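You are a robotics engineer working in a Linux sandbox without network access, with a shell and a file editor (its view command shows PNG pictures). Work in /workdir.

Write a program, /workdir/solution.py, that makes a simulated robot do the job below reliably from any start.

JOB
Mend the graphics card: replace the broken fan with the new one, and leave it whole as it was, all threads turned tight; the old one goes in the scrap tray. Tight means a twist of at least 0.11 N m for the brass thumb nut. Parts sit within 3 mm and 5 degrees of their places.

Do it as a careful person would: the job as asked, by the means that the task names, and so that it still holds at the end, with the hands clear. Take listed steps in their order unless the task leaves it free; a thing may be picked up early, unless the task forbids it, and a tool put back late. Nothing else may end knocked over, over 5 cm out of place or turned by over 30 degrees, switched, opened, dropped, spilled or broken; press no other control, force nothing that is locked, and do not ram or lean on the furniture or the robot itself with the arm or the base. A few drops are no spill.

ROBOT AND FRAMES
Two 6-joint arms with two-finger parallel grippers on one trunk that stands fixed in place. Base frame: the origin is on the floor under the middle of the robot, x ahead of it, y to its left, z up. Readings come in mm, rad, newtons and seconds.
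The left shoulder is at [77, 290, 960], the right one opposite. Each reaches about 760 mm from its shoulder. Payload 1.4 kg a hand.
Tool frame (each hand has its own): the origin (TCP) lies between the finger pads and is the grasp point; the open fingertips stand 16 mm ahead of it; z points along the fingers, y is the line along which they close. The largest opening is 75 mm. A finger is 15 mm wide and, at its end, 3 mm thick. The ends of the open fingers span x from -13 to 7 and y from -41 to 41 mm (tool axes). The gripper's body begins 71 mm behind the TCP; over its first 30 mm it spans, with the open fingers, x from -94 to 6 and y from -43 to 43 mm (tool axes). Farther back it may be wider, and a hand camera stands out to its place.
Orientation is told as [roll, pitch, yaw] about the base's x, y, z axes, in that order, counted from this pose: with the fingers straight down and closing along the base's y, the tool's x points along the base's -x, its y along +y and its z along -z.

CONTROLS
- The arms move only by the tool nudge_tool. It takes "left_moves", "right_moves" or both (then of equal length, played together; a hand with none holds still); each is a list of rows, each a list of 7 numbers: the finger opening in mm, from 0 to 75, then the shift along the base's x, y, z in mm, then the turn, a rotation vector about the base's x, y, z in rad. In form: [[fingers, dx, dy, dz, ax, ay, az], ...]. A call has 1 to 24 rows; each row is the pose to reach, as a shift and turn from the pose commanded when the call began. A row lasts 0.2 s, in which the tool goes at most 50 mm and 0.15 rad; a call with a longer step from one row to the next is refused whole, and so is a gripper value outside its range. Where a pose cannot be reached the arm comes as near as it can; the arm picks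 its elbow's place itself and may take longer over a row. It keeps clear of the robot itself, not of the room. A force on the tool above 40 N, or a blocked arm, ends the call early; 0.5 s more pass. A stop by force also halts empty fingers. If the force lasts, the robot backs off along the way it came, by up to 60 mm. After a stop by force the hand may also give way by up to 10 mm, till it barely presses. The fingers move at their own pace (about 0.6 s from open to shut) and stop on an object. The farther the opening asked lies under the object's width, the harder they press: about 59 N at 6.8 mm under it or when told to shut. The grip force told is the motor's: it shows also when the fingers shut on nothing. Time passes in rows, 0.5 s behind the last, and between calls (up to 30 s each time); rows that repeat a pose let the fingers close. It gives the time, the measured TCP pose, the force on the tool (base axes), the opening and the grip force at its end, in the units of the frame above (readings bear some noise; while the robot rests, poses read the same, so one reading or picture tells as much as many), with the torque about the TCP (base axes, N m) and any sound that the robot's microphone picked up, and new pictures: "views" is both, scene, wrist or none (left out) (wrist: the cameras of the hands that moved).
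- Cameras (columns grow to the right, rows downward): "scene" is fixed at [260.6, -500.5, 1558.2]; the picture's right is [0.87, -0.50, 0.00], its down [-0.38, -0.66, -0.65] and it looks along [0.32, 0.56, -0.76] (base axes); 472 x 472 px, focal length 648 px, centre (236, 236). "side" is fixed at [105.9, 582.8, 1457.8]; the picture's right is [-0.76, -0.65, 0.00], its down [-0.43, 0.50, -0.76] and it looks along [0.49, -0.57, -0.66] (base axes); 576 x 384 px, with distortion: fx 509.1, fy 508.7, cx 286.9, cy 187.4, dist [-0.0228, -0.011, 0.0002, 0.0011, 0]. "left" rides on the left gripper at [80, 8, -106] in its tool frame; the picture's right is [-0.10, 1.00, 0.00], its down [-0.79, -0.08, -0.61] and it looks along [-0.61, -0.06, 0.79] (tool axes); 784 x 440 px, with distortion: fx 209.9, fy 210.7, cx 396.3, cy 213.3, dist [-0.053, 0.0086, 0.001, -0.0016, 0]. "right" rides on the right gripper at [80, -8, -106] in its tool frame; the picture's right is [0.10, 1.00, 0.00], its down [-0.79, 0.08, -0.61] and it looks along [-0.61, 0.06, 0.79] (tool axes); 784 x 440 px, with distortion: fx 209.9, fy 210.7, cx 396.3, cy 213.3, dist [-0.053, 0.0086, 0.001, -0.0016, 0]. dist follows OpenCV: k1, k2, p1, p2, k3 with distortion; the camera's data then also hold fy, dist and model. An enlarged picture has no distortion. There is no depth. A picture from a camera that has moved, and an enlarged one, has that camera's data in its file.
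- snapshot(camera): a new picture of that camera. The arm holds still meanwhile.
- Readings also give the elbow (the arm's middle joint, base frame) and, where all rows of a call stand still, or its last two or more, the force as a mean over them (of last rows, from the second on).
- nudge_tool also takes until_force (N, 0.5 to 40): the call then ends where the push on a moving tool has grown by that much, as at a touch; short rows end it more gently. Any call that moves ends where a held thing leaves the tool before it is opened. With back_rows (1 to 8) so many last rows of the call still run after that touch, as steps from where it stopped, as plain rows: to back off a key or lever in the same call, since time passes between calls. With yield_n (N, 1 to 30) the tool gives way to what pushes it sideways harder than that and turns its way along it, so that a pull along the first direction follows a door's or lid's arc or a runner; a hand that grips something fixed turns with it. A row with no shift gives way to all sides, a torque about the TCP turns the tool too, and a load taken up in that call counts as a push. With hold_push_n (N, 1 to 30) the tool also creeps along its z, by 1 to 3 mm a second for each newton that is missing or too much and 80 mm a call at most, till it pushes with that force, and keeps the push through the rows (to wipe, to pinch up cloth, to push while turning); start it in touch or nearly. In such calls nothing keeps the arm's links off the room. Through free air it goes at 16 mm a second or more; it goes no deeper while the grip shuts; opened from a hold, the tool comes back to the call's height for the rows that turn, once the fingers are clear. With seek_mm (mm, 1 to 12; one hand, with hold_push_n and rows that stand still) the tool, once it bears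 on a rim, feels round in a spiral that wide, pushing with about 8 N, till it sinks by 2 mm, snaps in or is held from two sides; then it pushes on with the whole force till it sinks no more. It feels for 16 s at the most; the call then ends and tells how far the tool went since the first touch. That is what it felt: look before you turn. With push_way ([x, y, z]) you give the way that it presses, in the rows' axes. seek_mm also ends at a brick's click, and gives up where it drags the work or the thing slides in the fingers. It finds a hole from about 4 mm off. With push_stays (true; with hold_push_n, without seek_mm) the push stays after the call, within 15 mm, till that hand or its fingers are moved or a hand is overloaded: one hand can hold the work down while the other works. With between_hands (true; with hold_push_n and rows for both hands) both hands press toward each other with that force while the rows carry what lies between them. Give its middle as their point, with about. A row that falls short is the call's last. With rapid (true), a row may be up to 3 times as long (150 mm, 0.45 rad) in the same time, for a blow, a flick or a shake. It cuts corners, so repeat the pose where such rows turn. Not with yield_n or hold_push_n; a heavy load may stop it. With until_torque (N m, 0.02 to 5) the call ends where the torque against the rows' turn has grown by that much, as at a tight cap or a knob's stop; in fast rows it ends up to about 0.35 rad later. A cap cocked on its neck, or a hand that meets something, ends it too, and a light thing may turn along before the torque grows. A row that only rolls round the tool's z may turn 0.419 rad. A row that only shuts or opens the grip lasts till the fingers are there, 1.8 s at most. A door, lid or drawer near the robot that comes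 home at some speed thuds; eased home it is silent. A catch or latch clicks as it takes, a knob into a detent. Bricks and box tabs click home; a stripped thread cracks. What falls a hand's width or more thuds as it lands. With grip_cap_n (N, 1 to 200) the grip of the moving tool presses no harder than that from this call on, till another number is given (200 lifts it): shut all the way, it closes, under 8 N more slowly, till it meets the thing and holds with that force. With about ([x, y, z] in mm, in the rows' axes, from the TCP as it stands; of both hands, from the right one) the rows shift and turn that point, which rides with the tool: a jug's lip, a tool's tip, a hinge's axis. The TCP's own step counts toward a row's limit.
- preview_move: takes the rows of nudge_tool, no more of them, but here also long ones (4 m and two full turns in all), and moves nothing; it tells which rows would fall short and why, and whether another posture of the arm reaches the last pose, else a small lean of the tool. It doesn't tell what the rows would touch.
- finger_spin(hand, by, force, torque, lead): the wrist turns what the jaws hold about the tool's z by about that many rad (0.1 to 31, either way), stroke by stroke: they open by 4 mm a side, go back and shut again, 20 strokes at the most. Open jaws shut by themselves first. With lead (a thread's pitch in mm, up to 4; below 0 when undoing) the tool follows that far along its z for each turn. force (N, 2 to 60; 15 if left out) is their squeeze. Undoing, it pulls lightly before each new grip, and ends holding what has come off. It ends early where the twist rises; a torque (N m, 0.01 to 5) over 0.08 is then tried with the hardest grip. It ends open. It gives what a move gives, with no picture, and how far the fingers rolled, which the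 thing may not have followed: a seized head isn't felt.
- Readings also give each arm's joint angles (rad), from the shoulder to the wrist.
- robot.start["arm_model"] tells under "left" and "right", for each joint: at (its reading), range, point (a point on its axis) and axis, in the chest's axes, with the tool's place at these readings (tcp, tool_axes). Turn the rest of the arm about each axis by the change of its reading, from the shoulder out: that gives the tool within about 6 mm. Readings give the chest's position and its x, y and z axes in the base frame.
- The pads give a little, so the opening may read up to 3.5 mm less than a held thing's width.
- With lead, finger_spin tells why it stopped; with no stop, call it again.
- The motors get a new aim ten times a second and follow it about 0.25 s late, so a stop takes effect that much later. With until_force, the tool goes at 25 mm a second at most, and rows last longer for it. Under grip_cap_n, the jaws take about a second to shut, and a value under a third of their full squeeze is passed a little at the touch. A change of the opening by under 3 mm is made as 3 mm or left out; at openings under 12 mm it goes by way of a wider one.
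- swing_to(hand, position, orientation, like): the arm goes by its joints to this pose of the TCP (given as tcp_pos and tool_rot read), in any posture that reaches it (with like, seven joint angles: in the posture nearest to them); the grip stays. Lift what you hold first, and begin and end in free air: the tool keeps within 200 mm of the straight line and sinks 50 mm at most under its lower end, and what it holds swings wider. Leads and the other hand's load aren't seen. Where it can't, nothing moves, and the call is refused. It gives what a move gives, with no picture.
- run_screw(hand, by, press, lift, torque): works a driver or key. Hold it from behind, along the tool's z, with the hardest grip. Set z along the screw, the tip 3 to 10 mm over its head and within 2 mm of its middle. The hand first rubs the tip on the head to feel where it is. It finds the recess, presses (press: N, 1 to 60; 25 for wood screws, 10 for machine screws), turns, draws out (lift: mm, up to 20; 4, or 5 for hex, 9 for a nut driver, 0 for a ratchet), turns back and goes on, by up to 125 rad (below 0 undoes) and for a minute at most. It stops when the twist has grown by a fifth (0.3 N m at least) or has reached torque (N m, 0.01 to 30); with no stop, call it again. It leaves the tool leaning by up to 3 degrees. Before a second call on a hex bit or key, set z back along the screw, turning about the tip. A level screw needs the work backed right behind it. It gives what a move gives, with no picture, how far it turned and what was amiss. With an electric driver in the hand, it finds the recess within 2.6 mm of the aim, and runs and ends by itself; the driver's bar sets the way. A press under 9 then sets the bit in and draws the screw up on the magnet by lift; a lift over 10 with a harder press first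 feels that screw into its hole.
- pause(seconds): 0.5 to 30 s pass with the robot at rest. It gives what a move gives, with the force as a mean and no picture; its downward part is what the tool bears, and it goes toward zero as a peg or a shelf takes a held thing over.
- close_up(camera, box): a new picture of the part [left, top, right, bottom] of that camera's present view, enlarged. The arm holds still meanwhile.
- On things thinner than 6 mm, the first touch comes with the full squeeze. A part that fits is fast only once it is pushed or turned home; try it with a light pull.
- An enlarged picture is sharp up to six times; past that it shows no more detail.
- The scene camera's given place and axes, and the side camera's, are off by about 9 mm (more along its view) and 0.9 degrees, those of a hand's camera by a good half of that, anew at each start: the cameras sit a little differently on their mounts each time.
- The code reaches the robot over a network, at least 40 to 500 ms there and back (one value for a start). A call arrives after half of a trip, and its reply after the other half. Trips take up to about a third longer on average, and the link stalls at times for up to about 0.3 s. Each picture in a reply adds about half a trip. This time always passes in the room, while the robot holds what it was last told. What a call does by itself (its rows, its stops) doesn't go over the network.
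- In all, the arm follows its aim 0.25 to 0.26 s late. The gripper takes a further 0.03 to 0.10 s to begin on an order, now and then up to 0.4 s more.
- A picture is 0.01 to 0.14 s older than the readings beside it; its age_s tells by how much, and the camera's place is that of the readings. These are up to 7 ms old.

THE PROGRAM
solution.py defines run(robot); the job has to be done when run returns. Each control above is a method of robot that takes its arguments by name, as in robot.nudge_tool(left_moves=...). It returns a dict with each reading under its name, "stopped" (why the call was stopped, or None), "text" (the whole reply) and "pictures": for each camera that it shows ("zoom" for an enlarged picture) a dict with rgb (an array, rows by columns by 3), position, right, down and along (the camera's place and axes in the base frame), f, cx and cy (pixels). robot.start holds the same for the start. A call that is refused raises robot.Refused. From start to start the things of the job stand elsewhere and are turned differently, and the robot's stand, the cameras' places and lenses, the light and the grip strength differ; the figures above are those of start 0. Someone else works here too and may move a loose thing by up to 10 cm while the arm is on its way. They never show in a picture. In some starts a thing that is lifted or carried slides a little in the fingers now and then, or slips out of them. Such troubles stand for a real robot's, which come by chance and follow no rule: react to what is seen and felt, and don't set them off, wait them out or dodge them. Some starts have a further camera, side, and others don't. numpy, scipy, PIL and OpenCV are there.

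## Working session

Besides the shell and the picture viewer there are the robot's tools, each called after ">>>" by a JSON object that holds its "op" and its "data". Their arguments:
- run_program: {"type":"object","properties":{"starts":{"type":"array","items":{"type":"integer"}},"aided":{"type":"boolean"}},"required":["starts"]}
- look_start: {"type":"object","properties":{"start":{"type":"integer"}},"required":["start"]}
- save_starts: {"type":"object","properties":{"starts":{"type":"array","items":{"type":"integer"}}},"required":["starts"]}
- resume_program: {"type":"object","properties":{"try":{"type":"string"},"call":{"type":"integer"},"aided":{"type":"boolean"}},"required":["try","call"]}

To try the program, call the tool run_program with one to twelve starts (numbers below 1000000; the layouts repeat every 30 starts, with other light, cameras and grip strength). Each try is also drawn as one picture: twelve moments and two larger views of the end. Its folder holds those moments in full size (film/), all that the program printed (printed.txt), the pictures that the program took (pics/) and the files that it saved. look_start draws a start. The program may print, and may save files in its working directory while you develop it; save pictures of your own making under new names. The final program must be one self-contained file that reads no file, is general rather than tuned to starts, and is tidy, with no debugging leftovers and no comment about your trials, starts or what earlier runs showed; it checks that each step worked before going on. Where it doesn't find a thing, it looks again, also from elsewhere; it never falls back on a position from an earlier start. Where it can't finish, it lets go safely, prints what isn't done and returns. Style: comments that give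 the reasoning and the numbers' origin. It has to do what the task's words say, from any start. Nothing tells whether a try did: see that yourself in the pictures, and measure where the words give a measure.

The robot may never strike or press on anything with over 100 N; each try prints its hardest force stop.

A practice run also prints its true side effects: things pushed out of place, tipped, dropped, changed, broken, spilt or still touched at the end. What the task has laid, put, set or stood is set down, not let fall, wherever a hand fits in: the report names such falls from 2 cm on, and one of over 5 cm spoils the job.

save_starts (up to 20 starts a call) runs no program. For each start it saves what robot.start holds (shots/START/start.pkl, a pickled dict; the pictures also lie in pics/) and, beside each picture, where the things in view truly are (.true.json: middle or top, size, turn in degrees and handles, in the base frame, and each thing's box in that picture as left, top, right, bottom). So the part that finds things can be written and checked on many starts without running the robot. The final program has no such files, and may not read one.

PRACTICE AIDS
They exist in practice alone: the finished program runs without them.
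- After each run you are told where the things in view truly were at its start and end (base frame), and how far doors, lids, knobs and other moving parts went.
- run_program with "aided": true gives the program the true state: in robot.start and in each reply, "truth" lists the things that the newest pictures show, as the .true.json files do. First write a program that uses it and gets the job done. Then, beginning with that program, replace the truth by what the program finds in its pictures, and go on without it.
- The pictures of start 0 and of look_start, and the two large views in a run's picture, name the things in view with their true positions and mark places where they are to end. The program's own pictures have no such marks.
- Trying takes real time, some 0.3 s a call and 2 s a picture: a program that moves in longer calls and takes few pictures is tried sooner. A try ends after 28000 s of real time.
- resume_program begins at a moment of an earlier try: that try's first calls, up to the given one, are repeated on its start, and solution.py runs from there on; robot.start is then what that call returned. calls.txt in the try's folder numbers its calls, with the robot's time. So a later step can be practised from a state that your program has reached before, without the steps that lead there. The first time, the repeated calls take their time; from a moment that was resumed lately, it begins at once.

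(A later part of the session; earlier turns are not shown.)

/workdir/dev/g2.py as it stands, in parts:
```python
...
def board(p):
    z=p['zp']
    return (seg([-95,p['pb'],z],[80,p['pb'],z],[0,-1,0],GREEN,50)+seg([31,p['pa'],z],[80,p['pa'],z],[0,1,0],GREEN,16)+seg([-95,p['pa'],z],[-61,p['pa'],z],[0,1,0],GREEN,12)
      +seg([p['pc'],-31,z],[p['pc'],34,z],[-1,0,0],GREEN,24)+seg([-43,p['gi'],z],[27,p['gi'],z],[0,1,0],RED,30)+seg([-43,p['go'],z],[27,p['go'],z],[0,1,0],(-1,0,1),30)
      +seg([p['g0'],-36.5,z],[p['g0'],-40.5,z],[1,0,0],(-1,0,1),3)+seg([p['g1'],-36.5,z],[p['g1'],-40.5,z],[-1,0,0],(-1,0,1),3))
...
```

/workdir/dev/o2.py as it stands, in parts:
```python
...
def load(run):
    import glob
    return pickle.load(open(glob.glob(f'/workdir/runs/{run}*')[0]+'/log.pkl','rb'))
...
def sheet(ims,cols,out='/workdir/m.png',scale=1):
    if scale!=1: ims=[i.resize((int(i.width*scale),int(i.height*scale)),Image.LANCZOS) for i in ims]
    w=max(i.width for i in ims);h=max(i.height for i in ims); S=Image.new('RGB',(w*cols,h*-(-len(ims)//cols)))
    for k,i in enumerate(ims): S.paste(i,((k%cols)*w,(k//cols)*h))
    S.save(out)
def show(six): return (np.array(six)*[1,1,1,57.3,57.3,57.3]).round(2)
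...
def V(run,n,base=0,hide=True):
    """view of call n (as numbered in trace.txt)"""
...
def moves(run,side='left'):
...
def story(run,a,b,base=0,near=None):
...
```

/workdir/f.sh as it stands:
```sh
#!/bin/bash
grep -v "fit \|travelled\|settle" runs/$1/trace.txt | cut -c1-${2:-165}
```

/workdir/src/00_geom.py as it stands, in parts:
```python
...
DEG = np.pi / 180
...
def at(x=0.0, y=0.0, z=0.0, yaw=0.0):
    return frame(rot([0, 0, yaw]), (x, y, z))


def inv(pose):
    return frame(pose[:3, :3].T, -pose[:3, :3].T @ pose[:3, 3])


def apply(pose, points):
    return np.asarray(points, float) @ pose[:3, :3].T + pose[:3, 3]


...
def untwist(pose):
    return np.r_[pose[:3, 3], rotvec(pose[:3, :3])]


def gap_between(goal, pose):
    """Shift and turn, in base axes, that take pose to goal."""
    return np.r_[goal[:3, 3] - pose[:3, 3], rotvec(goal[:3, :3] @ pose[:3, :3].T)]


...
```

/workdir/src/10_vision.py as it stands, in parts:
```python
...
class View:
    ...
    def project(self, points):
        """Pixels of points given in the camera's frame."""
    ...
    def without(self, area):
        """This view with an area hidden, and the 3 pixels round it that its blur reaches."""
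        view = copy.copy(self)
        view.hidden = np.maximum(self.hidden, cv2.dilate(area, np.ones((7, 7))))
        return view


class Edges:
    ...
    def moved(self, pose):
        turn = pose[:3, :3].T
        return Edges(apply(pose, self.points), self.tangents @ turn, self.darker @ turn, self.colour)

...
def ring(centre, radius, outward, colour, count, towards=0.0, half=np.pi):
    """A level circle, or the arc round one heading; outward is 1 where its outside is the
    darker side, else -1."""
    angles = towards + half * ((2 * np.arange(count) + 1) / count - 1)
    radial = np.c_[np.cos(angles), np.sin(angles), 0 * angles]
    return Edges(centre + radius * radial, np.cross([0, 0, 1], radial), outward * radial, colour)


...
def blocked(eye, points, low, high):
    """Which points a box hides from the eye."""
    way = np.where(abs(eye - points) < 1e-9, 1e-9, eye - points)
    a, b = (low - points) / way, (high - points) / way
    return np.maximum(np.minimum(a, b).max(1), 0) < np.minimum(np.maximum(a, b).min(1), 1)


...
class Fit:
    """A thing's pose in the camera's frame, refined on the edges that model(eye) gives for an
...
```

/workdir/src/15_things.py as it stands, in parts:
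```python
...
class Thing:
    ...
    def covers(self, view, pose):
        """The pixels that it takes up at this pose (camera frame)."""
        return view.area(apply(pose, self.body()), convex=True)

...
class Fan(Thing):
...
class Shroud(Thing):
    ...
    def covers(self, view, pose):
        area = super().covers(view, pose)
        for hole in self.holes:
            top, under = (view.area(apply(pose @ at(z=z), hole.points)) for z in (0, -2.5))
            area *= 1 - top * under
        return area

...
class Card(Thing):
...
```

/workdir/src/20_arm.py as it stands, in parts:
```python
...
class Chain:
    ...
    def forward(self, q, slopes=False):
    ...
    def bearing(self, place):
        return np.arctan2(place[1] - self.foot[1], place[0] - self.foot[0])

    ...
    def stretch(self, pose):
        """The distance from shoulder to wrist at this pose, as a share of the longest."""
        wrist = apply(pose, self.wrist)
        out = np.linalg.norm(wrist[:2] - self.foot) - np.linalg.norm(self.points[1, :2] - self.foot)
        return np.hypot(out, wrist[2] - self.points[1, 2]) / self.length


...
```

```bash
cd /workdir && ./f.sh 020_start14 150 | grep -B4 "cannot reach"; ./f.sh 020_start3 150 | sed -n '/CHECKPOINT screw on/,/TROUBLE/p' | head -52 | grep "on card" | awk '{print}' | sed 's/on card e card.s end//; s/truth@[0-9]* \[472, 220, 748, -106, 0\]//' | cut -c1-100; python3 -c "
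exec(open('dev/o2.py').read())
story('020_start3',318,322)"
```

```text
[512 887.0]    turned [-0.04 12.  ] rise 0.0 roll -2.13 F [0.7, -4.1, 12.2] T [-0.12, 0.22, 0.19] gap 14.6 lead [-0.8  1.8  0.8 -2.5 -1.2 -1.8]
[515 889.3]    twist 0.152
[516 890.6]    turned [-0.04 12.  ] rise 0.0 roll -2.15 F [-0.2, -2.2, 12.0] T [-0.09, 0.05, 0.21] gap 14.6 lead [-0.8  1.7  1.3 -3.1 -1.1 -2. ]
[519 892.9]    twist 0.152
[519 892.9] TROUBLE the left arm cannot reach [387. 312. 781.]
[321 679.7]     [  1.6  20.4  24.    1.    1.1 -89.7]  [406, 21, 805, -118, 1]
[325 686.6]     [  0.8  20.5  -1.    0.5   0.2 -90.2]  [406, 21, 780, -118, 1]
[327 690.4]     [  0.7   3.8  25.8  -0.2  -0.7 -89.5]  [391, 28, 806, -117, 1]
[329 692.7]     [ -0.3   1.9  12.8  -0.2   0.1 -90.3]  [389, 29, 793, -118, 0]
[331 694.4]     [  0.5   0.6  13.1  -0.6  -0.  -88.8]  [388, 29, 793, -117, 0]
[334 697.2]     [ -0.6  -0.9  11.8  -1.   -0.2 -89.7]  [387, 31, 792, -118, 1]
[337 700.0]     [  0.6   1.4  11.6  -0.4   0.  -89.1]  [389, 29, 792, -117, 0]
[340 702.8]     [  0.5   1.   11.6  -0.5   0.  -89.1]  [388, 29, 792, -117, 0]
[343 705.6]     [  0.1  -0.4  11.8  -0.8  -0.3 -89.5]  [387, 30, 792, -117, 1]
[345 709.9]     [  1.2   2.9   8.2  -0.1   0.2 -89.4]  [390, 27, 788, -117, 0]
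[347 712.4]     [  1.8   5.1  14.3  -0.    0.3 -89.4]  [392, 26, 794, -117, 0]
[350 715.3]     [  0.3   1.3  12.5  -0.7  -0.2 -90. ]  [389, 29, 792, -118, 1]
[353 718.1]     [ -0.2  -1.3  10.2  -1.4  -0.7 -90.2]  [386, 30, 790, -118, 1]
[355 719.8]     [ -0.1   0.5  11.2  -1.   -0.5 -90.7]  [388, 30, 791, -119, 1]
[357 723.8]     [  0.1   1.2   8.2  -1.   -0.5 -90.8]  [389, 29, 788, -119, 1]
[359 726.4]     [ -0.3   0.8   9.6  -1.1   0.1 -90.6]  [388, 30, 791, -119, 1]
[362 729.1]     [ -0.2  -2.6  12.2  -2.   -1.  -89.9]  [385, 31, 792, -118, 2]
[365 732.1]     [ -0.2  -0.7  14.3  -0.6  -0.2 -90.5]  [387, 30, 794, -119, 1]
[367 734.0]     [  0.4  -0.   11.5  -0.6  -0.2 -90.1]  [387, 29, 791, -118, 1]
[369 738.0]     [  1.    1.9   8.2  -0.    0.1 -90. ]  [389, 28, 788, -118, 0]
[371 740.5]     [  0.9   1.3  11.9  -0.4  -0.1 -89.8]  [388, 28, 792, -118, 0]
[373 742.1]     [  0.3   1.5  11.9  -0.3  -0.1 -90.8]  [389, 29, 792, -119, 0]
[375 746.3]     [  0.3   1.7   8.3  -0.2   0.  -90.9]  [389, 29, 788, -119, 0]
[377 748.8]     [  0.5   2.1  12.3  -0.4  -0.1 -90.9]  [389, 28, 792, -119, 0]
[380 751.7]     [  0.7   2.2  12.3  -0.4  -0.  -90.6]  [389, 28, 792, -119, 0]
[382 753.5]     [  0.2   0.3  12.1  -0.8  -0.3 -90.6]  [388, 29, 792, -119, 1]
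[384 757.6]     [  0.8   2.2   8.2  -0.3   0.  -90.6]  [389, 28, 788, -119, 0]
[598 1142.7]    on card  the bracket [   0.3   22.1   22.8    0.7    0.6 -135. ] truth@598 [464, 140
[601 1148.4]    on card  the bracket [  -1.    22.1   -0.5   -0.1    0.9 -135. ] truth@601 [465, 141
[603 1152.0]    on card  the bracket [  -0.8    2.1   23.7    0.2    0.7 -135.6] truth@603 [447, 150
[605 1154.3]    on card  the bracket [   0.     1.    14.4    0.1    0.4 -134.7] truth@605 [446, 151
[608 1157.2]    on card  the bracket [   0.3   -0.7   10.2   -0.1   -0.3 -134.5] truth@608 [444, 151
[610 1158.8]    on card  the bracket [  -0.4   -0.3   11.3   -0.1   -0.3 -135.3] truth@610 [445, 152
[612 1162.7]    on card  the bracket [  -0.8    2.1    7.6    0.1    0.4 -135.5] truth@612 [447, 151
[614 1165.2]    on card  the bracket [  -0.8    2.4   11.1   -0.     0.2 -135.5] truth@614 [447, 151
[617 1168.0]    on card  the bracket [   0.3   -0.9   12.    -0.3   -0.8 -134.4] truth@617 [444, 151
[619 1169.7]    on card  the bracket [  -0.3    0.7   11.7   -0.1   -0.4 -135.1] truth@619 [446, 151
[622 1172.6]    on card  the bracket [   0.2   -1.2   10.6   -0.3   -1.  -134.6] truth@622 [444, 152
[625 1175.5]    on card  the bracket [  -0.2    2.    10.1   -0.1   -0.  -134.6] truth@625 [447, 150
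318  3r 672.4 [308.   86.5 762.1] q7 0.18 gap 14.6 F [-0.4, 1.1, 0.7] Tz -0.01 | nut [307, 87, 748] -125/0 card [412, 100, 760] -112/0  []
319 11r 675.4 [309.2  86.2 786.3] q7 0.178 gap 14.6 F [1.0, -0.8, -3.3] Tz 0.01 | nut [308, 86, 772] -125/0 card [412, 100, 760] -112/0  []
320 17r 679.7 [407.   20.6 819.4] q7 0.276 gap 14.6 F [-1.8, 1.5, 1.5] Tz -0.08 | nut [406, 21, 806] -118/1 card [412, 100, 760] -112/0  []
322  4r 682.0 [409.2  20.8 808.6] q7 0.255 gap 14.6 F [-9.3, 5.4, 0.2] Tz 0.06 | nut [408, 21, 795] -118/1 card [412, 100, 760] -112/0  []
```

```bash
cd /workdir && grep -v "fit \|travelled" runs/020_start21/trace.txt | sed -n '/CHECKPOINT fit the new/,/TROUBLE/p' | cut -c1-130 | head -5;  grep -n "CHECKPOINT\|TROUBLE" runs/020_start21/trace.txt | cut -c1-100;  awk '/CHECKPOINT fit the new/,/TROUBLE/' runs/020_start21/trace.txt | grep "on card" | cut -c1-130 | head -50
```

```text
1:[0 []] CHECKPOINT find the card, the new fan and the tray
21:[19 29.9] CHECKPOINT bring the card within reach
46:[47 83.7] CHECKPOINT take off the thumb nut at the card's end
111:[106 243.0] CHECKPOINT take off the thumb nut by the bracket
176:[160 389.4] CHECKPOINT take off the shroud
192:[180 423.4] CHECKPOINT put the broken fan in the scrap tray
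214:[200 462.2] CHECKPOINT fit the new fan
329:[288 579.6] TROUBLE the new fan does not go onto its pins
380:[328 634.0] CHECKPOINT fit the shroud
431:[363 678.3] CHECKPOINT screw on the thumb nut at the card's end
599:[521 945.0] CHECKPOINT screw on the thumb nut by the bracket
732:[645 1166.1] TROUBLE the thumb nut by the bracket bears only 0.13 N m
760:[687 1217.8] TROUBLE the thumb nut by the bracket bears only 0.12 N m
772:[700 1239.8] CHECKPOINT put the card back
788:[714 1271.1] CHECKPOINT take the hands clear
[237 525.3]    on card new fan [-9.2  4.7 24.8  1.3 -0.5 88.4] truth@237 [429, 113, 788, 178, 1]
[239 527.3]    on card new fan [ 1.7 -0.7 12.6 -0.1  0.  89.7] truth@239 [424, 103, 776, 180, 1]
[242 529.6]    on card new fan [-0.1  0.2  9.9  0.9  0.2 89.9] truth@242 [425, 104, 773, 180, 1]
[244 533.8]    on card new fan [-0.   1.6  8.   1.5 -0.5 89.8] truth@244 [426, 104, 771, 180, 1]
[246 535.9]    on card new fan [-0.   1.7 10.9  1.1  0.3 89.6] truth@246 [426, 104, 774, 180, 1]
[248 537.1]    on card new fan [ 0.9  0.6 10.7  1.3 -0.2 90.1] truth@248 [425, 103, 774, -180, 1]
[250 538.4]    on card new fan [ 0.7  0.3 10.6  0.8  0.2 89.7] truth@250 [425, 104, 774, 180, 1]
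[252 539.7]    on card new fan [ 0.   0.1 10.   0.6  0.9 89.8] truth@252 [424, 104, 773, -180, 1]
[254 543.8]    on card new fan [ 0.6  1.7  8.1  1.2  0.  90.1] truth@254 [426, 104, 771, -180, 1]
[256 545.9]    on card new fan [-0.2  0.7 11.8  0.9  0.7 89.8] truth@256 [425, 105, 775, -180, 1]
[258 547.2]    on card new fan [-0.3  0.7 12.2  1.2  0.3 90.2] truth@258 [425, 105, 775, -180, 1]
[260 548.5]    on card new fan [-0.6  0.5 10.8  1.6  0.3 90. ] truth@260 [425, 105, 774, 180, 2]
[263 550.8]    on card new fan [-0.8  0.5  9.6 -0.7  0.4 90. ] truth@263 [425, 105, 773, -180, 2]
[265 554.9]    on card new fan [ 0.2  1.5  8.1 -0.6 -0.1 89.6] truth@265 [426, 104, 771, 180, 1]
[267 557.0]    on card new fan [ 0.3  1.1 12.1 -0.6 -0.5 89.9] truth@267 [425, 104, 775, 180, 1]
[270 559.2]    on card new fan [ 2.1  0.  11.8 -1.7 -0.3 89.2] truth@270 [424, 102, 775, 180, 2]
[273 561.4]    on card new fan [-0.5  1.4  9.4 -0.4 -0.1 90.5] truth@273 [426, 105, 773, -179, 1]
[276 563.8]    on card new fan [-0.3 -0.8  9.2 -1.1  0.3 90.1] truth@276 [424, 104, 773, -180, 2]
[278 565.1]    on card new fan [ 0.9  0.6  9.1 -1.  -0.1 90.4] truth@278 [425, 103, 772, -179, 1]
[280 569.0]    on card new fan [ 1.8  2.   8.1 -0.3 -0.6 90.5] truth@280 [426, 102, 771, -179, 1]
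[282 571.1]    on card new fan [ 1.1  0.9 13.2 -0.4 -0.7 90.5] truth@282 [425, 103, 776, -179, 1]
[285 573.3]    on card new fan [ 0.3 -0.  10.  -0.3 -0.  90.3] truth@285 [424, 104, 773, -179, 1]
[287 577.5]    on card new fan [ 1.1  1.3  7.8 -0.4 -0.2 90.5] truth@287 [426, 103, 771, -179, 1]
```

```bash
cd /workdir && cat > t10.py <<'E'
exec(open('dev/o2.py').read())
import re
for run in ('020_start3','020_start21','020_start14','020_start0','019_start14','019_start21'):
    ch,M=moves(run); L=load(run)
    tr=open(f'runs/{run}/trace.txt').read()
    on={int(m[1]):np.array(m[3].split(),float) for m in re.finditer(r'\[(\d+) [\d.]+\]    on card (.*?) \[(.*?)\]',tr)}
    for m in M:
        i=m['i']; mv=np.array(m['k']['left_moves'])
        if i-1 in on and i+1 in on and 9<m['n']<22 and mv[-1,3]<-5 and 7<on[i-1][2]<15 and abs(on[i-1][1])<3:
            T=ch.forward(m['q0']); J=ch.forward(m['q0'],True)[1]; plan=np.degrees(np.linalg.solve(J,[0,0,-1,0,0,0]))
            d=gap_between(ch.forward(m['q1']),T); b=ch.bearing(T[:3,3]); rad=np.array([np.cos(b),np.sin(b),0]); 
            print(run[1:3],run[9:],i,'str %.2f'%ch.stretch(T),'pre',on[i-1][:3].round(1),'post',on[i+1][:3].round(1),'dz %.1f drad %.1f'%(d[2],d[:3]@rad),'lead0',np.degrees(m['c0']-m['q0'])[1:4].round(1),'dq',np.degrees(m['q1']-m['q0'])[1:4],'plan',(plan*-d[2])[1:4],'lead1',np.degrees(m['c1']-m['q1'])[1:4].round(1))
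E
python3 t10.py | sed 's/  */ /g; s/\[ /[/g' | cut -c1-200
```

```text
20 3 217 str 0.80 pre [0.1 -0. 9.8] post [0.6 2.2 7.5] dz -3.0 drad 2.1 lead0 [1.5 -0.3 0.2] dq [0.29 0.22 -1.03] plan [0.32 0.18 -0.5 ] lead1 [2.5 1.1 -2. ]
20 3 233 str 0.80 pre [0. 0.3 10.6] post [0.5 2.4 7.4] dz -4.4 drad 2.2 lead0 [-0.2 -0.2 -0.1] dq [0.44 0.33 -1.27] plan [0.47 0.27 -0.74] lead1 [2.4 1.1 -2.1]
20 3 243 str 0.80 pre [-1.1 -0.4 9.2] post [-0.6 1.6 7.4] dz -2.7 drad 1.4 lead0 [-0.3 -0.1 0.6] dq [0.28 0.16 -0.85] plan [0.29 0.16 -0.45] lead1 [2.4 1.1 -2.2]
20 3 267 str 0.80 pre [0.8 -0.2 10.2] post [1.9 2. 7.7] dz -3.9 drad 1.9 lead0 [-0.2 -0.3 0.1] dq [0.36 0.28 -1.21] plan [0.42 0.24 -0.65] lead1 [2.4 1.1 -1.9]
20 3 276 str 0.80 pre [0.7 -0.3 10.5] post [0.5 0.4 0.2] dz -11.1 drad 0.8 lead0 [-0.2 -0.3 0.2] dq [1.49 0.14 -1.58] plan [1.18 0.68 -1.86] lead1 [1.3 1.2 -1.6]
20 3 302 str 0.79 pre [-0.3 0.1 13.8] post [-0.6 0.5 -0.3] dz -14.7 drad 0.5 lead0 [-0.2 -0.2 0.1] dq [1.52 1.09 -2.86] plan [1.6 0.91 -2.51] lead1 [1.7 0.4 -0.9]
20 3 344 str 0.90 pre [0.1 -0.4 11.8] post [1.2 2.9 8.2] dz -4.5 drad 3.6 lead0 [-0.3 -0.2 0.7] dq [0.29 0.35 -1.48] plan [0.34 0.42 -0.76] lead1 [1.8 1.2 -1.3]
20 3 356 str 0.90 pre [-0.1 0.5 11.2] post [0.1 1.2 8.2] dz -4.4 drad 1.1 lead0 [-1.7 0.1 -0.9] dq [0.43 0.19 -0.8 ] plan [0.33 0.41 -0.74] lead1 [1.6 1.3 -1.7]
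20 3 368 str 0.90 pre [0.4 -0. 11.5] post [1. 1.9 8.2] dz -4.6 drad 1.8 lead0 [1.4 -0.2 -0.6] dq [0.3 0.45 -1.19] plan [0.35 0.43 -0.78] lead1 [1.8 1.1 -1.4]
20 3 374 str 0.90 pre [0.3 1.5 11.9] post [0.3 1.7 8.3] dz -4.7 drad 0.3 lead0 [1. -0.2 0.2] dq [0.28 0.56 -0.98] plan [0.36 0.44 -0.8 ] lead1 [1.8 1. -1.6]
20 3 383 str 0.90 pre [0.2 0.3 12.1] post [0.8 2.2 8.2] dz -4.8 drad 2.8 lead0 [-0.3 1.2 -0.2] dq [0.27 0.49 -1.48] plan [0.37 0.45 -0.81] lead1 [1.8 1.1 -1.3]
20 3 419 str 0.90 pre [-0.2 -0.4 10.2] post [0.7 -1. 5.1] dz -6.6 drad -0.1 lead0 [-2. -0.1 -0. ] dq [0.29 1. -1.48] plan [0.51 0.6 -1.11] lead1 [1.7 0.4 -0.9]
20 3 611 str 0.88 pre [-0.4 -0.3 11.3] post [-0.8 2.1 7.6] dz -5.0 drad 2.6 lead0 [-1.9 0.1 -0.2] dq [0.35 0.41 -1.4 ] plan [0.41 0.44 -0.85] lead1 [1.7 1.1 -1.3]
20 3 629 str 0.88 pre [-0.3 0.1 10.6] post [-0.5 2.2 7.6] dz -4.2 drad 2.5 lead0 [-0.3 -0.1 -0.8] dq [0.39 0.17 -1.07] plan [0.34 0.36 -0.71] lead1 [1.6 1.2 -1.4]
20 3 639 str 0.87 pre [0.2 -1.3 10.7] post [-0.1 1.3 7.6] dz -4.4 drad 2.4 lead0 [-0.4 -0. -0.7] dq [0.46 0.1 -1.02] plan [0.36 0.38 -0.74] lead1 [1.6 1.3 -1.4]
20 3 645 str 0.88 pre [-0.1 1.3 11.9] post [-0.1 2.9 7.7] dz -5.2 drad 2.3 lead0 [1.1 -0.4 0.7] dq [0.5 0.22 -1.18] plan [0.42 0.46 -0.88] lead1 [1.6 1.3 -1.6]
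20 3 652 str 0.88 pre [0.2 -0. 12.3] post [0. 2.6 7.6] dz -6.1 drad 2.6 lead0 [-1.9 -0.1 -0. ] dq [0.73 0.02 -1.13] plan [0.49 0.54 -1.04] lead1 [1.4 1.5 -1.7]
20 3 687 str 0.88 pre [-0. -0.5 10.7] post [-0.3 2.1 7.6] dz -4.2 drad 2.4 lead0 [1. -0.1 -0.2] dq [0.24 0.43 -1.3 ] plan [0.35 0.36 -0.71] lead1 [1.8 1. -1.3]
20 3 699 str 0.88 pre [0.1 0.5 11.3] post [-0.1 3. 7.6] dz -4.7 drad 2.7 lead0 [-0.4 -0.1 -0.6] dq [0.44 0.18 -1.2 ] plan [0.38 0.41 -0.8 ] lead1 [1.6 1.3 -1.3]
20 21 243 str 0.83 pre [-0.1 0.2 9.9] post [-0. 1.6 8. ] dz -2.9 drad 1.4 lead0 [-0.3 -0.2 -0.1] dq [0.12 0.48 -1.08] plan [0.3 0.17 -0.47] lead1 [2.6 0.8 -1.9]
20 21 253 str 0.84 pre [0. 0.1 10. ] post [0.6 1.7 8.1] dz -3.0 drad 2.0 lead0 [1.2 -0.1 -0. ] dq [0.33 0.12 -0.92] plan [0.31 0.18 -0.49] lead1 [2.4 1.2 -2.2]
20 21 264 str 0.84 pre [-0.8 0.5 9.6] post [0.2 1.5 8.1] dz -2.7 drad 1.8 lead0 [-0.3 -0.1 0.7] dq [0.06 0.46 -1.12] plan [0.27 0.16 -0.44] lead1 [2.6 0.8 -1.9]
20 21 279 str 0.84 pre [0.9 0.6 9.1] post [1.8 2. 8.1] dz -2.3 drad 1.3 lead0 [-0.3 -0.1 -0.8] dq [0.17 0.26 -0.84] plan [0.23 0.14 -0.37] lead1 [2.4 1. -2. ]
20 21 286 str 0.84 pre [0.3 -0. 10. ] post [1.1 1.3 7.8] dz -3.0 drad 1.4 lead0 [1.1 -0. -0.1] dq [0.19 0.35 -1.04] plan [0.31 0.18 -0.49] lead1 [2.5 0.9 -2.1]
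20 21 324 str 0.84 pre [0.2 0.1 10.5] post [0.2 -0.2 1.2] dz -9.4 drad 0.0 lead0 [1.2 -0.1 -0.8] dq [1.04 0.42 -1.41] plan [0.96 0.57 -1.52] lead1 [1.7 0.9 -1.6]
20 21 359 str 0.80 pre [0.2 0.1 13.5] post [0.7 0.7 0.4] dz -13.2 drad 1.1 lead0 [1.3 -0.1 -0. ] dq [1.59 0.49 -2.18] plan [1.42 0.8 -2.22] lead1 [1.6 1. -1.5]
20 21 390 str 0.92 pre [0.1 -0.1 11.4] post [0.8 0.8 6.7] dz -5.4 drad 1.4 lead0 [-0.4 -0.1 0.6] dq [0.25 0.7 -1.39] plan [0.37 0.55 -0.92] lead1 [1.7 0.9 -1.3]
20 21 406 str 0.92 pre [-0.1 -0.2 10.8] post [0.6 0.9 6.8] dz -4.5 drad 0.6 lead0 [-0.4 -0.1 -1.2] dq [0.05 0.88 -1.29] plan [0.31 0.45 -0.77] lead1 [1.9 0.7 -1.2]
20 21 416 str 0.92 pre [-0.2 -0.7 11.9] post [-0.4 -0.5 3.8] dz -8.3 drad 1.1 lead0 [1.4 -0.1 0.5] dq [0.91 0.21 -1.12] plan [0.57 0.85 -1.42] lead1 [1.1 1.4 -1.6]
20 21 550 str 0.82 pre [-0.1 0.4 10.5] post [-0.2 -0.2 4. ] dz -7.1 drad -0.0 lead0 [-0.2 -0.3 -0.7] dq [0.85 0.26 -0.95] plan [0.67 0.56 -1.23] lead1 [1.3 1. -1.5]
20 14 209 str 0.70 pre [0.4 0.4 10.3] post [0.2 0.3 0.8] dz -10.3 drad -0.5 lead0 [-1.6 -0.2 0.1] dq [1.34 0.59 -1.82] plan [1.32 0.58 -1.9 ] lead1 [1.8 0.7 -1.6]
20 14 233 str 0.67 pre [0.2 0.2 14.3] post [-0.5 -1. 0.1] dz -14.6 drad -0.9 lead0 [1. -0. 0.9] dq [1.69 1.3 -3.23] plan [1.97 0.85 -2.81] lead1 [2.1 0.2 -1.2]
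20 14 270 str 0.77 pre [-0.4 -0.3 10.6] post [-1. -1. 8.3] dz -2.9 drad -0.7 lead0 [1.2 0. -0.2] dq [0.37 0.15 -0.29] plan [0.31 0.21 -0.51] lead1 [1.9 1.1 -2.4]
20 14 292 str 0.77 pre [-0.1 -0.4 11.4] post [0.8 0.3 5.1] dz -7.1 drad 1.2 lead0 [-0.1 -0.3 -0.5] dq [0.62 0.65 -1.68] plan [0.75 0.52 -1.26] lead1 [1.7 0.7 -1. ]
20 14 435 str 0.69 pre [0. -0.4 10.4] post [0.8 -0.7 4.6] dz -6.2 drad -0.7 lead0 [-1.5 -0.1 -0.5] dq [0.54 0.79 -1.46] plan [0.77 0.43 -1.2 ] lead1 [1.9 0.5 -1.2]
20 0 237 str 0.85 pre [0.1 -0.5 9.4] post [0.6 -0.2 0.8] dz -9.7 drad 0.7 lead0 [-0.3 0. -0.7] dq [0.71 1.03 -2.15] plan [0.95 0.63 -1.58] lead1 [1.9 0.3 -0.7]
20 0 271 str 0.82 pre [0.1 -0.2 12.4] post [0.8 0.1 0.9] dz -13.4 drad 0.5 lead0 [-1.6 -0.1 0.1] dq [1.27 0.99 -2.51] plan [1.35 0.88 -2.23] lead1 [1.7 0.5 -0.9]
20 0 316 str 0.93 pre [0.4 0.2 11.7] post [1.4 0.8 7.9] dz -5.2 drad 1.3 lead0 [-0.4 0.2 -0.9] dq [0.25 0.68 -1.34] plan [0.33 0.57 -0.9 ] lead1 [1.7 1. -1.3]
20 0 331 str 0.94 pre [0.3 0.1 11.7] post [-0. -0.1 4.7] dz -7.3 drad 1.1 lead0 [1.2 -0. 0.6] dq [0.84 0.07 -0.91] plan [0.45 0.82 -1.27] lead1 [1.1 1.7 -1.9]
19 14 102 str 0.67 pre [-0.3 0.3 11.5] post [0.3 -1.5 7.7] dz -4.4 drad -1.7 lead0 [-1.3 0.3 -0.4] dq [0.63 0.3 -0.49] plan [0.56 0.32 -0.88] lead1 [2. 1.2 -2.4]
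19 14 113 str 0.67 pre [0.4 0.1 11. ] post [0. 0.2 4.6] dz -6.6 drad -0.5 lead0 [-0.2 0. -0.9] dq [0.95 0.34 -1.07] plan [0.84 0.47 -1.31] lead1 [1.6 1.2 -1.7]
19 21 110 str 0.79 pre [-0. -0.3 10.3] post [-0.6 -1.8 7.9] dz -3.3 drad -1.6 lead0 [-1.5 0.3 -0.4] dq [0.08 0.71 -0.72] plan [0.33 0.25 -0.58] lead1 [2.1 0.7 -1.7]
19 21 124 str 0.79 pre [0. -0.3 11.4] post [-0. -0.1 4.7] dz -7.4 drad 0.3 lead0 [-1.6 -0.1 0.1] dq [0.58 0.79 -1.62] plan [0.74 0.56 -1.31] lead1 [1.8 0.7 -1. ]
```

```bash
cd /workdir && cat > t11.py <<'E'
exec(open('dev/o2.py').read())
import re
items=[]
for run in ('020_start3','020_start21','020_start14','020_start0'):
    tr=open(f'runs/{run}/trace.txt').read()
    on=[(int(m[1]),m[2],np.array(m[3].split(),float)) for m in re.finditer(r'\[(\d+) [\d.]+\]    on card (.*?) \[(.*?)\]',tr)]
    for k,(n,name,d) in enumerate(on):
        if ('card' in name or 'bracket' in name) and d[2]>19 and abs(d[1])<8:
            ok=next((e for _,nm,e in on[k:] if nm==name and e[2]<6 and abs(e[1])<8),None)
            items.append((run,n,1 if 'card' in name else -1,ok))
pickle.dump(items,open('/tmp/items.pkl','wb'))
ims=[]
for run,n,s,ok in items:
    v=V(run,n); T=[f for f in v.k['fits'] if f['name']=='card'][-1]['pose']
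    c=v.project(apply(T,[s*67,0,4])); im=Image.fromarray(v.rgb).crop([int(c[0])-30,int(c[1])-30,int(c[0])+30,int(c[1])+30]).resize((360,360),Image.BICUBIC); d=ImageDraw.Draw(im)
    for r,z in ((2.5,0),(2.5,7),(1.5,8.5)):
        for p in v.project(apply(T,ring([s*67,0,z],r,1,0,16).points)): p=(p+.5-[int(c[0])-30,int(c[1])-30])*6; d.ellipse([*(p-1),*(p+1)],fill=(255,0,0))
    d.text((3,3),f'{run} {n} {ok[:2] if ok is not None else ""}',fill=(0,0,255)); ims.append(im)
print(len(ims)); sheet(ims,5)
E
python3 t11.py
```

```text
9
```

View /workdir/m.png

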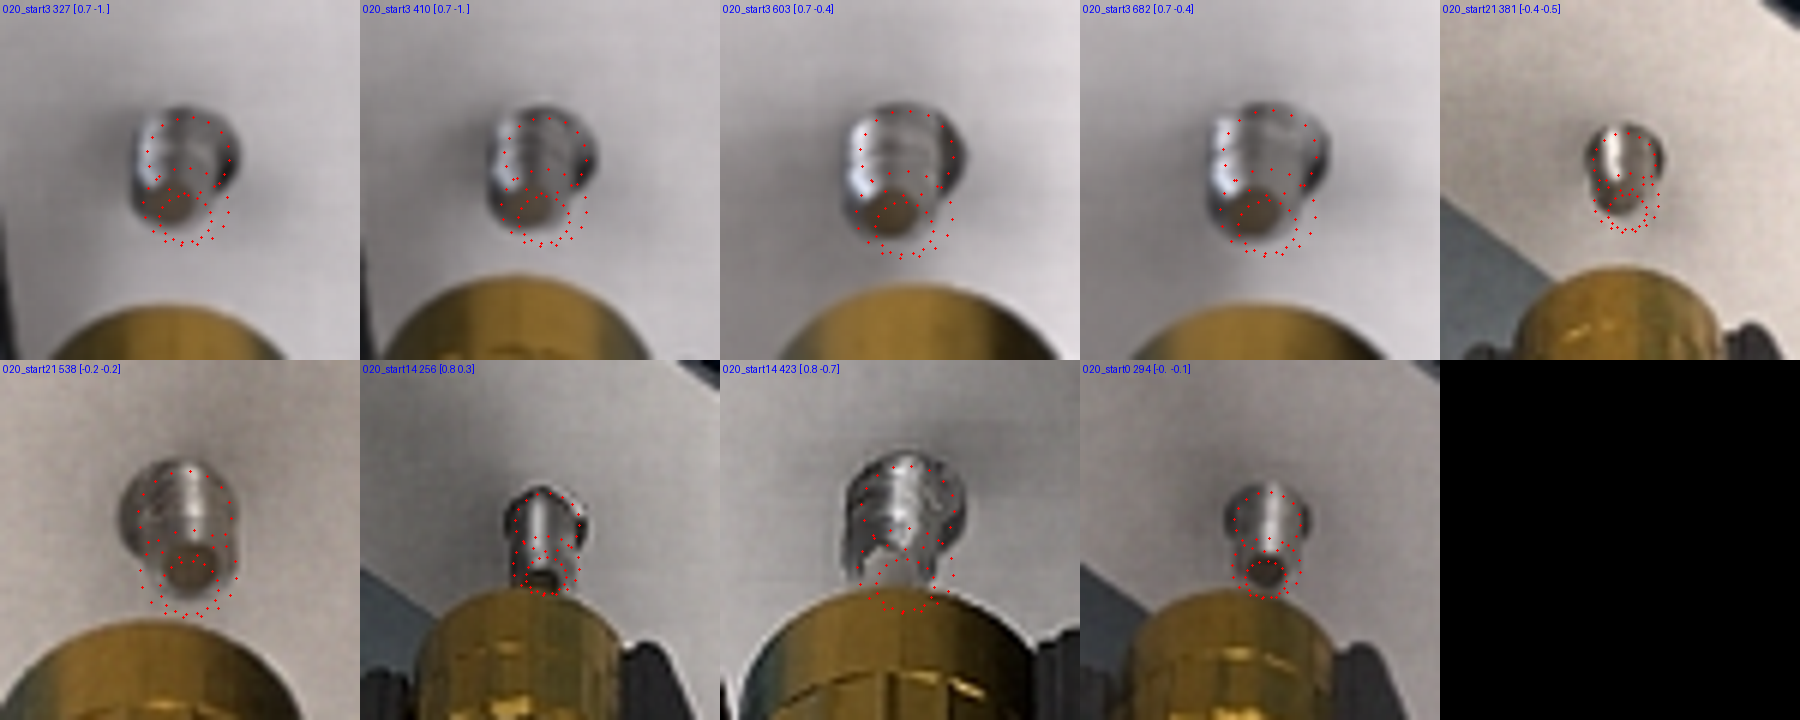

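```bash
cd /workdir && cat > t12.py <<'E'
exec(open('dev/o2.py').read())
import re
items=pickle.load(open('/tmp/items.pkl','rb')); card=Card()
def rest(eye):
    seen=~blocked(eye,card.board.points,Shroud.low,Shroud.high); return card.board[seen]+Fan.label.moved(at(*card.mark))
def off(run,n):
    v=V(run,n); T=[f for f in v.k['fits'] if f['name']=='card'][-1]['pose']
    for f in v.k['fits']:
        if 'nut' in f['name']: v=v.without(card.nuts[0].covers(v,f['pose']))
    A=Fit(v,card.shroud.edges,T,(3,3,3,.03,.03,.03),(3,2,2))
    B=Fit(v,rest,A.pose,(.6,.6,.01,1e-4,1e-4,.5*DEG),(5,4,3,2,2))
    M=inv(T)@B.pose; S=inv(B.pose)@A.pose
    return f'shroud {A.share:.2f} rest {B.count}/{B.shown.sum()} seat {show(untwist(S))[[0,1,5]]}',[(apply(M,[s*67,0,0])-[s*67,0,0])[:2].round(1) for s in (1,-1)]
for run,n,s,ok in items:
    a,b=off(run,n); print(run,n,a,'stud',b[s<0],'went in at',ok[:2])
for run in ('020_start3','020_start21','020_start14','020_start0'):
    tr=open(f'runs/{run}/trace.txt').read()
    n=[int(m[1]) for m in re.finditer(r'\[(\d+) [\d.]+\]    on card shroud',tr)][-1]; print(run,n,'after fit',off(run,n)[0])
    ns=[int(m[1]) for m in re.finditer(r'\[(\d+) [\d.]+\]    saw card',tr)][:3]
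    for n in ns: print('   original',n,off(run,n)[0])
E
python3 t12.py
```

```text
020_start3 327 shroud 1.00 rest 93/108 seat [-0.79  0.67  0.06] stud [ 0.8 -0.7] went in at [ 0.7 -1. ]
020_start3 410 shroud 1.00 rest 93/109 seat [-0.75  0.64  0.04] stud [ 0.7 -0.7] went in at [ 0.7 -1. ]
020_start3 603 shroud 0.93 rest 100/110 seat [-0.76  0.33 -0.17] stud [0.9 0.1] went in at [ 0.7 -0.4]
020_start3 682 shroud 0.93 rest 101/111 seat [-0.76  0.32 -0.17] stud [0.9 0.1] went in at [ 0.7 -0.4]
020_start21 381 shroud 0.99 rest 80/92 seat [0.46 0.58 0.14] stud [-0.5 -0.5] went in at [-0.4 -0.5]
020_start21 538 shroud 0.97 rest 98/110 seat [0.4  0.59 0.08] stud [0.1 0.3] went in at [-0.2 -0.2]
020_start14 256 shroud 1.00 rest 88/95 seat [-0.82 -0.35  0.14] stud [0.8 0.1] went in at [0.8 0.3]
020_start14 423 shroud 0.96 rest 94/111 seat [-0.69 -0.02 -0.56] stud [ 0.7 -0.5] went in at [ 0.8 -0.7]
020_start0 294 shroud 0.99 rest 85/94 seat [ 0.86  0.31 -0.14] stud [-0.9 -0.2] went in at [-0.  -0.1]
020_start3 306 after fit shroud 1.00 rest 92/109 seat [-0.71  0.77  0.  ]
   original 21 shroud 0.98 rest 107/109 seat [ 0.09 -0.11 -0.03]
   original 23 shroud 0.98 rest 111/112 seat [0.07 0.22 0.03]
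   original 26 shroud 0.97 rest 61/90 seat [-0.11  0.13  0.08]
020_start21 363 after fit shroud 0.99 rest 85/110 seat [0.52 0.68 0.09]
   original 22 shroud 0.98 rest 110/110 seat [ 0.06 -0.01 -0.05]
   original 24 shroud 0.98 rest 69/71 seat [ 0.07 -0.02 -0.08]
   original 26 shroud 0.87 rest 68/68 seat [0.11 0.2  0.15]
020_start14 237 after fit shroud 1.00 rest 107/109 seat [-0.75 -0.21  0.08]
   original 20 shroud 0.98 rest 97/110 seat [ 0.05 -0.06  0.02]
   original 22 shroud 0.98 rest 95/95 seat [0.14 0.12 0.1 ]
   original 25 shroud 1.00 rest 95/114 seat [-0.05  0.04  0.11]
020_start0 275 after fit shroud 1.00 rest 101/106 seat [ 0.9   0.41 -0.26]
   original 22 shroud 0.98 rest 106/108 seat [0.06 0.13 0.  ]
   original 24 shroud 0.97 rest 104/107 seat [0.13 0.05 0.02]
   original 27 shroud 0.90 rest 101/103 seat [ 0.12  0.08 -0.01]
```

```bash
cd /workdir && for r in 3 21 14 0; do grep "on card shroud" runs/020_start$r/trace.txt | tail -1 | cut -c1-90; done; echo; ./f.sh 020_start0 150 | grep -B6 -A6 "shroud is not where"; echo; ./f.sh 020_start5 170 | sed -n '/CHECKPOINT bring/,/CHECKPOINT take off/p'; grep -B9 -m1 "in the way" runs/020_start5/trace.txt | cut -c1-170
```

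```text
[306 652.1]    on card shroud [-0.7  0.7 -0.1  0.2  0.3  0. ] truth@306 [413, 92, 763, -11
[363 678.3]    on card shroud [ 0.4  1.   0.1 -0.6  0.   0.2] truth@363 [425, 132, 763, -9
[237 466.0]    on card shroud [-0.9 -0.7  0.3  0.8  0.2  0.1] truth@237 [385, 252, 763, -7
[275 588.0]    on card shroud [ 0.8  0.1  0.3  0.7  0.4 -0.3] truth@275 [408, 116, 763, -5

[236 532.1]    on card new fan [ 0.1 -0.5  9.4 -0.1 -0.3  0. ] truth@236 [425, 94, 773, -140, 1]
[238 536.0]    on card new fan [ 0.6 -0.2  0.8  0.  -0.6 -0. ] truth@238 [426, 94, 765, -140, 1]
[238 536.0]   let_go [420.4  98.8 768.2 -49.    1.1] F [-0.7, 0.1, 4.7] T [0.12, 0.04, 0.01] gap 49.0 lead [ 0.3  1.9  0.3 -0.7  0.2  0. ]
[241 540.3]    on card new fan [ 0.8 -0.2 -0.2  0.6  0.5  0.2] truth@241 [426, 94, 764, -140, 0]
[241 540.3]   pick left shroud lean 0 roll -0.71 stretch 0.905 strain 2
[246 545.4]   scan left shroud True [466.4 312.1 759.  -49.1   0. ] truth@246 [477, 304, 749, -51, 0]
[246 545.4] TROUBLE the shroud is not where it was
[247 550.9]   pick left shroud lean 0 roll -0.89 stretch 0.809 strain 3
[249 554.2]    saw shroud [467.7 313.3 758.8 -49.2   0.5] learnt truth@249 [477, 304, 749, -51, 0]
[251 556.5]    saw shroud [466.7 313.  757.6 -49.2   0.5] learnt truth@251 [477, 304, 749, -51, 0]
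[254 559.9]    saw shroud [467.5 312.6 757.9 -49.1   0.4] learnt truth@254 [477, 304, 749, -51, 0]
[258 567.2]   picked [466.7 312.7 779.5 -49.1   0.7] F [0.3, -0.4, -4.6] T [0.0, -0.03, 0.0] gap 58.5 lead [ 0.2 -2.3 -0.3  0.1  0.   0.4]
[260 571.1]    on card shroud [ 0.4 -4.5 25.  -0.4 -2.  -0.3] truth@260 [405, 113, 788, -51, 3]

[19 26.4] CHECKPOINT bring the card within reach
[19 26.4]   pick left card lean 22 roll 1.17 stretch 0.934 strain 35
[22 34.6]    saw card [ 558.3  143.7  772.1 -130.5    0.1] learnt truth@22 [552, 142, 763, -131, 0]
[24 36.7]    saw card [ 557.4  141.7  772.1 -130.8    0.1] learnt truth@24 [552, 142, 763, -131, 0]
[26 39.3]    saw card [ 558.1  141.7  772.  -130.8    0.2] learnt truth@26 [552, 142, 763, -131, 0]
[35 49.6]   picked [ 547.7  145.6  778.  -130.7    2.6] F [-0.4, 1.4, -7.8] T [-0.01, -0.01, -0.01] gap 58.5 lead [-0.  -3.3 -2.   0.5  0.1 -0.2]
[35 49.6]   set_down left card [490.  370.  772.  -87.4   0. ]
[36 53.6]    reply stopped in row 14 (left hand): the held thing left the tool; the commanded pose is now the measured one ['stopped in row 14 (left hand): the held thing
[37 54.4] TROUBLE the left arm stopped: stopped in row 14 (left hand): the held thing left the tool; the commanded pose is now the measured one
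[37 54.4]   let_go [501.6 324.6 808.  -96.4   0.8] F [0.2, 0.0, -1.1] T [-0.02, 0.02, 0.03] gap 0.0 lead [-0. -0.  0. -0. -0. -0.]
[41 59.0]   scan left card True [ 507.6  250.   772.  -109.3    0. ] truth@41 [502, 249, 763, -109, 0]
[41 59.0]   pick left card lean 0 roll 1.33 stretch 0.865 strain 7
[43 63.5]    saw card [ 506.3  249.7  771.5 -109.5    0.1] learnt truth@43 [502, 249, 763, -109, 0]
[45 65.6]    saw card [ 506.4  249.5  771.5 -109.4    0.1] learnt truth@45 [502, 249, 763, -109, 0]
[47 68.2]    saw card [ 506.4  248.8  771.6 -109.4    0.1] learnt truth@47 [502, 249, 763, -109, 0]
[51 74.5]   picked [ 498.2  250.2  778.1 -109.4    2.2] F [0.2, -0.2, -8.0] T [-0.05, -0.07, 0.0] gap 58.5 lead [ 0.1 -3.5 -1.8  1.4 -0.4  0.1]
[51 74.5]   set_down left card [490.  370.  772.  -89.3   0. ]
[54 80.2]   let_go [483.1 370.  772.6 -89.2   1.7] F [-2.4, 1.7, 6.3] T [0.13, -0.17, 0.13] gap 58.5 lead [ 0.6  1.7  0.8 -3.2 -1.5  0.6]
[58 88.3]    saw card [481.  370.2 772.  -89.1   0.3] learnt truth@58 [477, 371, 763, -89, 0]
[60 92.0]    saw card [481.  370.6 772.  -89.1   0.2] learnt truth@60 [477, 371, 763, -89, 0]
[63 99.4]    saw card [481.6 369.9 771.8 -89.    0.3] learnt truth@63 [477, 371, 763, -89, 0]
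[63 99.4] CHECKPOINT take off the thumb nut at the card's end
[163 355.0]    rise 3.82 pred 4.07 stud [480.2 432.3] yaw [-89.5   1.5] cd [ 0.4 -0.1] truth@163 [473, 434, 784, -121, 0] [471, 236, 748, -126, 0]
[164 356.0]    settle 1 [ 0.5  0.8  1.   0.  -0.1  0. ]
[165 361.6]    turned [4.] rise 4.58 roll 1.99 F [4.6, 3.6, -1.1] T [-0.01, -0.18, -0.11] gap 14.3 lead [ 0.6 -1.3  0.4 -0.6  0.4  1.5]
[167 363.9]      fit  the bracket span 7.5 n 38/38 1.00  [ 0.4 -4.1 -0.   0.   0.  -0. ] 0.0s
[167 363.9]      fit card span 7.5 n 243/252 0.96  [ 0.8 -2.4  1.  -1.9  0.   0.9] 0.1s
[167 363.9]    rise 6.06 pred 4.58 stud [476.9 431.6] yaw [-88.6   1.9] cd [ 0.  -0.4] truth@167 [472, 433, 785, 110, 1] [471, 236, 748, -126, 0]
[168 365.9]   set_down left thumb nut by the bracket [ 460.   505.   756.  -148.7    0. ]
[169 370.1]    travelled left [460. 506. 791.] miss [ 3.1  4.6 -7.5  1.  -0.3 -0.5]
[170 370.1]      fit  the bracket span 4.5 n 38/43 0.88  [-0.4 -0.8 -0.4 -0.  -0.   0. ] 0.0s
[171 373.2] TROUBLE something is in the way of the thumb nut by the bracket
```

```bash
cd /workdir && grep -B22 -m1 "TROUBLE" runs/020_start7/trace.txt | cut -c1-170
```

```text
[139 375.2]    rise 3.88 pred 3.56 stud [436. 213.] yaw [-90.    0.9] cd [-0.2 -0.8] truth@139 [451, 214, 784, 51, 0] [417, 10, 748, -123, 0]
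[140 377.1]    settle 1 [-0.6  0.1  1.1 -0.  -0.1 -0.1]
[141 383.1]    turned [4.] rise 4.07 roll 2.0 F [5.2, 1.0, -1.3] T [-0.04, -0.18, -0.09] gap 14.5 lead [ 0.7 -1.2  0.3 -0.1 -0.4  1. ]
[143 388.3]      fit  the bracket span 7.5 n 74/74 1.00  [-1.3  0.6  2.2  0.   0.  -9.5] 0.0s
[143 388.3]      fit card span 7.5 n 140/143 0.98  [ 0.1 -0.1 -0.1 -0.9 -0.4 -0.3] 0.1s
[143 388.3]    rise 4.42 pred 4.07 stud [436.3 212.9] yaw [-90.3   1. ] cd [-0.3 -1. ] truth@143 [452, 214, 784, -90, 0] [417, 10, 748, -123, 0]
[143 388.3]    settle 0 [ 0.  -1.1  0.5 -0.3  0.1  0.4]
[144 395.0]    turned [4.] rise 4.58 roll 1.99 F [4.7, 2.2, 0.0] T [-0.01, -0.21, -0.06] gap 14.5 lead [ 0.8 -1.   0.3 -0.6 -0.6  1.3]
[146 397.8]      fit  the bracket span 7.5 n 30/33 0.91  [-1.1 -4.7  0.4 -0.   0.  -0. ] 0.0s
[146 397.8]      fit card span 7.5 n 302/320 0.94  [ 0.  -1.8  4.  -2.5  0.1  2. ] 0.1s
[146 397.8]    rise 4.43 pred 4.58 stud [432.6 212.7] yaw [-88.3   2.5] cd [-0.5 -0.9] truth@146 [448, 213, 786, 140, 2] [417, 10, 748, -123, 0]
[149 406.1]      fit  the bracket span 7.5 n 73/74 0.99  [ 0.1  1.  -4.2  0.   0.  -0.5] 0.0s
[149 406.1]      fit card span 7.5 n 149/152 0.98  [ 0.7  0.4 -4.  -0.9 -0.4 -1. ] 0.1s
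[149 406.1]    rise 5.09 pred 4.58 stud [433.7 212.2] yaw [-89.2   1. ] cd [-0.5 -0.9] truth@149 [449, 213, 785, 138, 0] [417, 10, 748, -123, 0]
[150 408.1]    settle 1 [-0.3  0.5 -0.2 -0.1  0.1  0.3]
[151 414.0]    turned [4.] rise 4.7 roll 2.0 F [5.8, 2.3, -1.7] T [0.01, -0.06, -0.04] gap 14.5 lead [ 0.8 -1.1  0.5 -0.2 -0.8  0.7]
[153 416.8]      fit  the bracket span 7.5 n 37/41 0.90  [ 1.2 -1.2  1.2 -0.  -0.   0. ] 0.0s
[153 416.8]      fit card span 7.5 n 328/328 1.00  [-1.6  1.   1.8 -1.   0.  -0.5] 0.1s
[153 416.8]    rise 9.15 pred 4.7 stud [435.3 213.6] yaw [-89.8   1. ] cd [-1.9 -0.5] truth@153 [449, 210, 794, 8, 1] [417, 10, 748, -123, 0]
[156 425.5]      fit  the bracket span 7.5 n 10/65 0.15 FAIL [-3.5 10.7  3.8  0.  -0.  -0.1] 0.0s
[157 425.5]      fit card span 7.5 n 143/152 0.94  [ 1.1 -0.4 -2.  -0.9 -0.4  0.1] 0.0s
[157 425.5]    saw card [435.1 145.7 771.2 -89.6   0.8] learnt truth@157 [452, 147, 763, -89, 0]
[157 425.5] TROUBLE the thumb nut by the bracket is not seen clearly on the card
```

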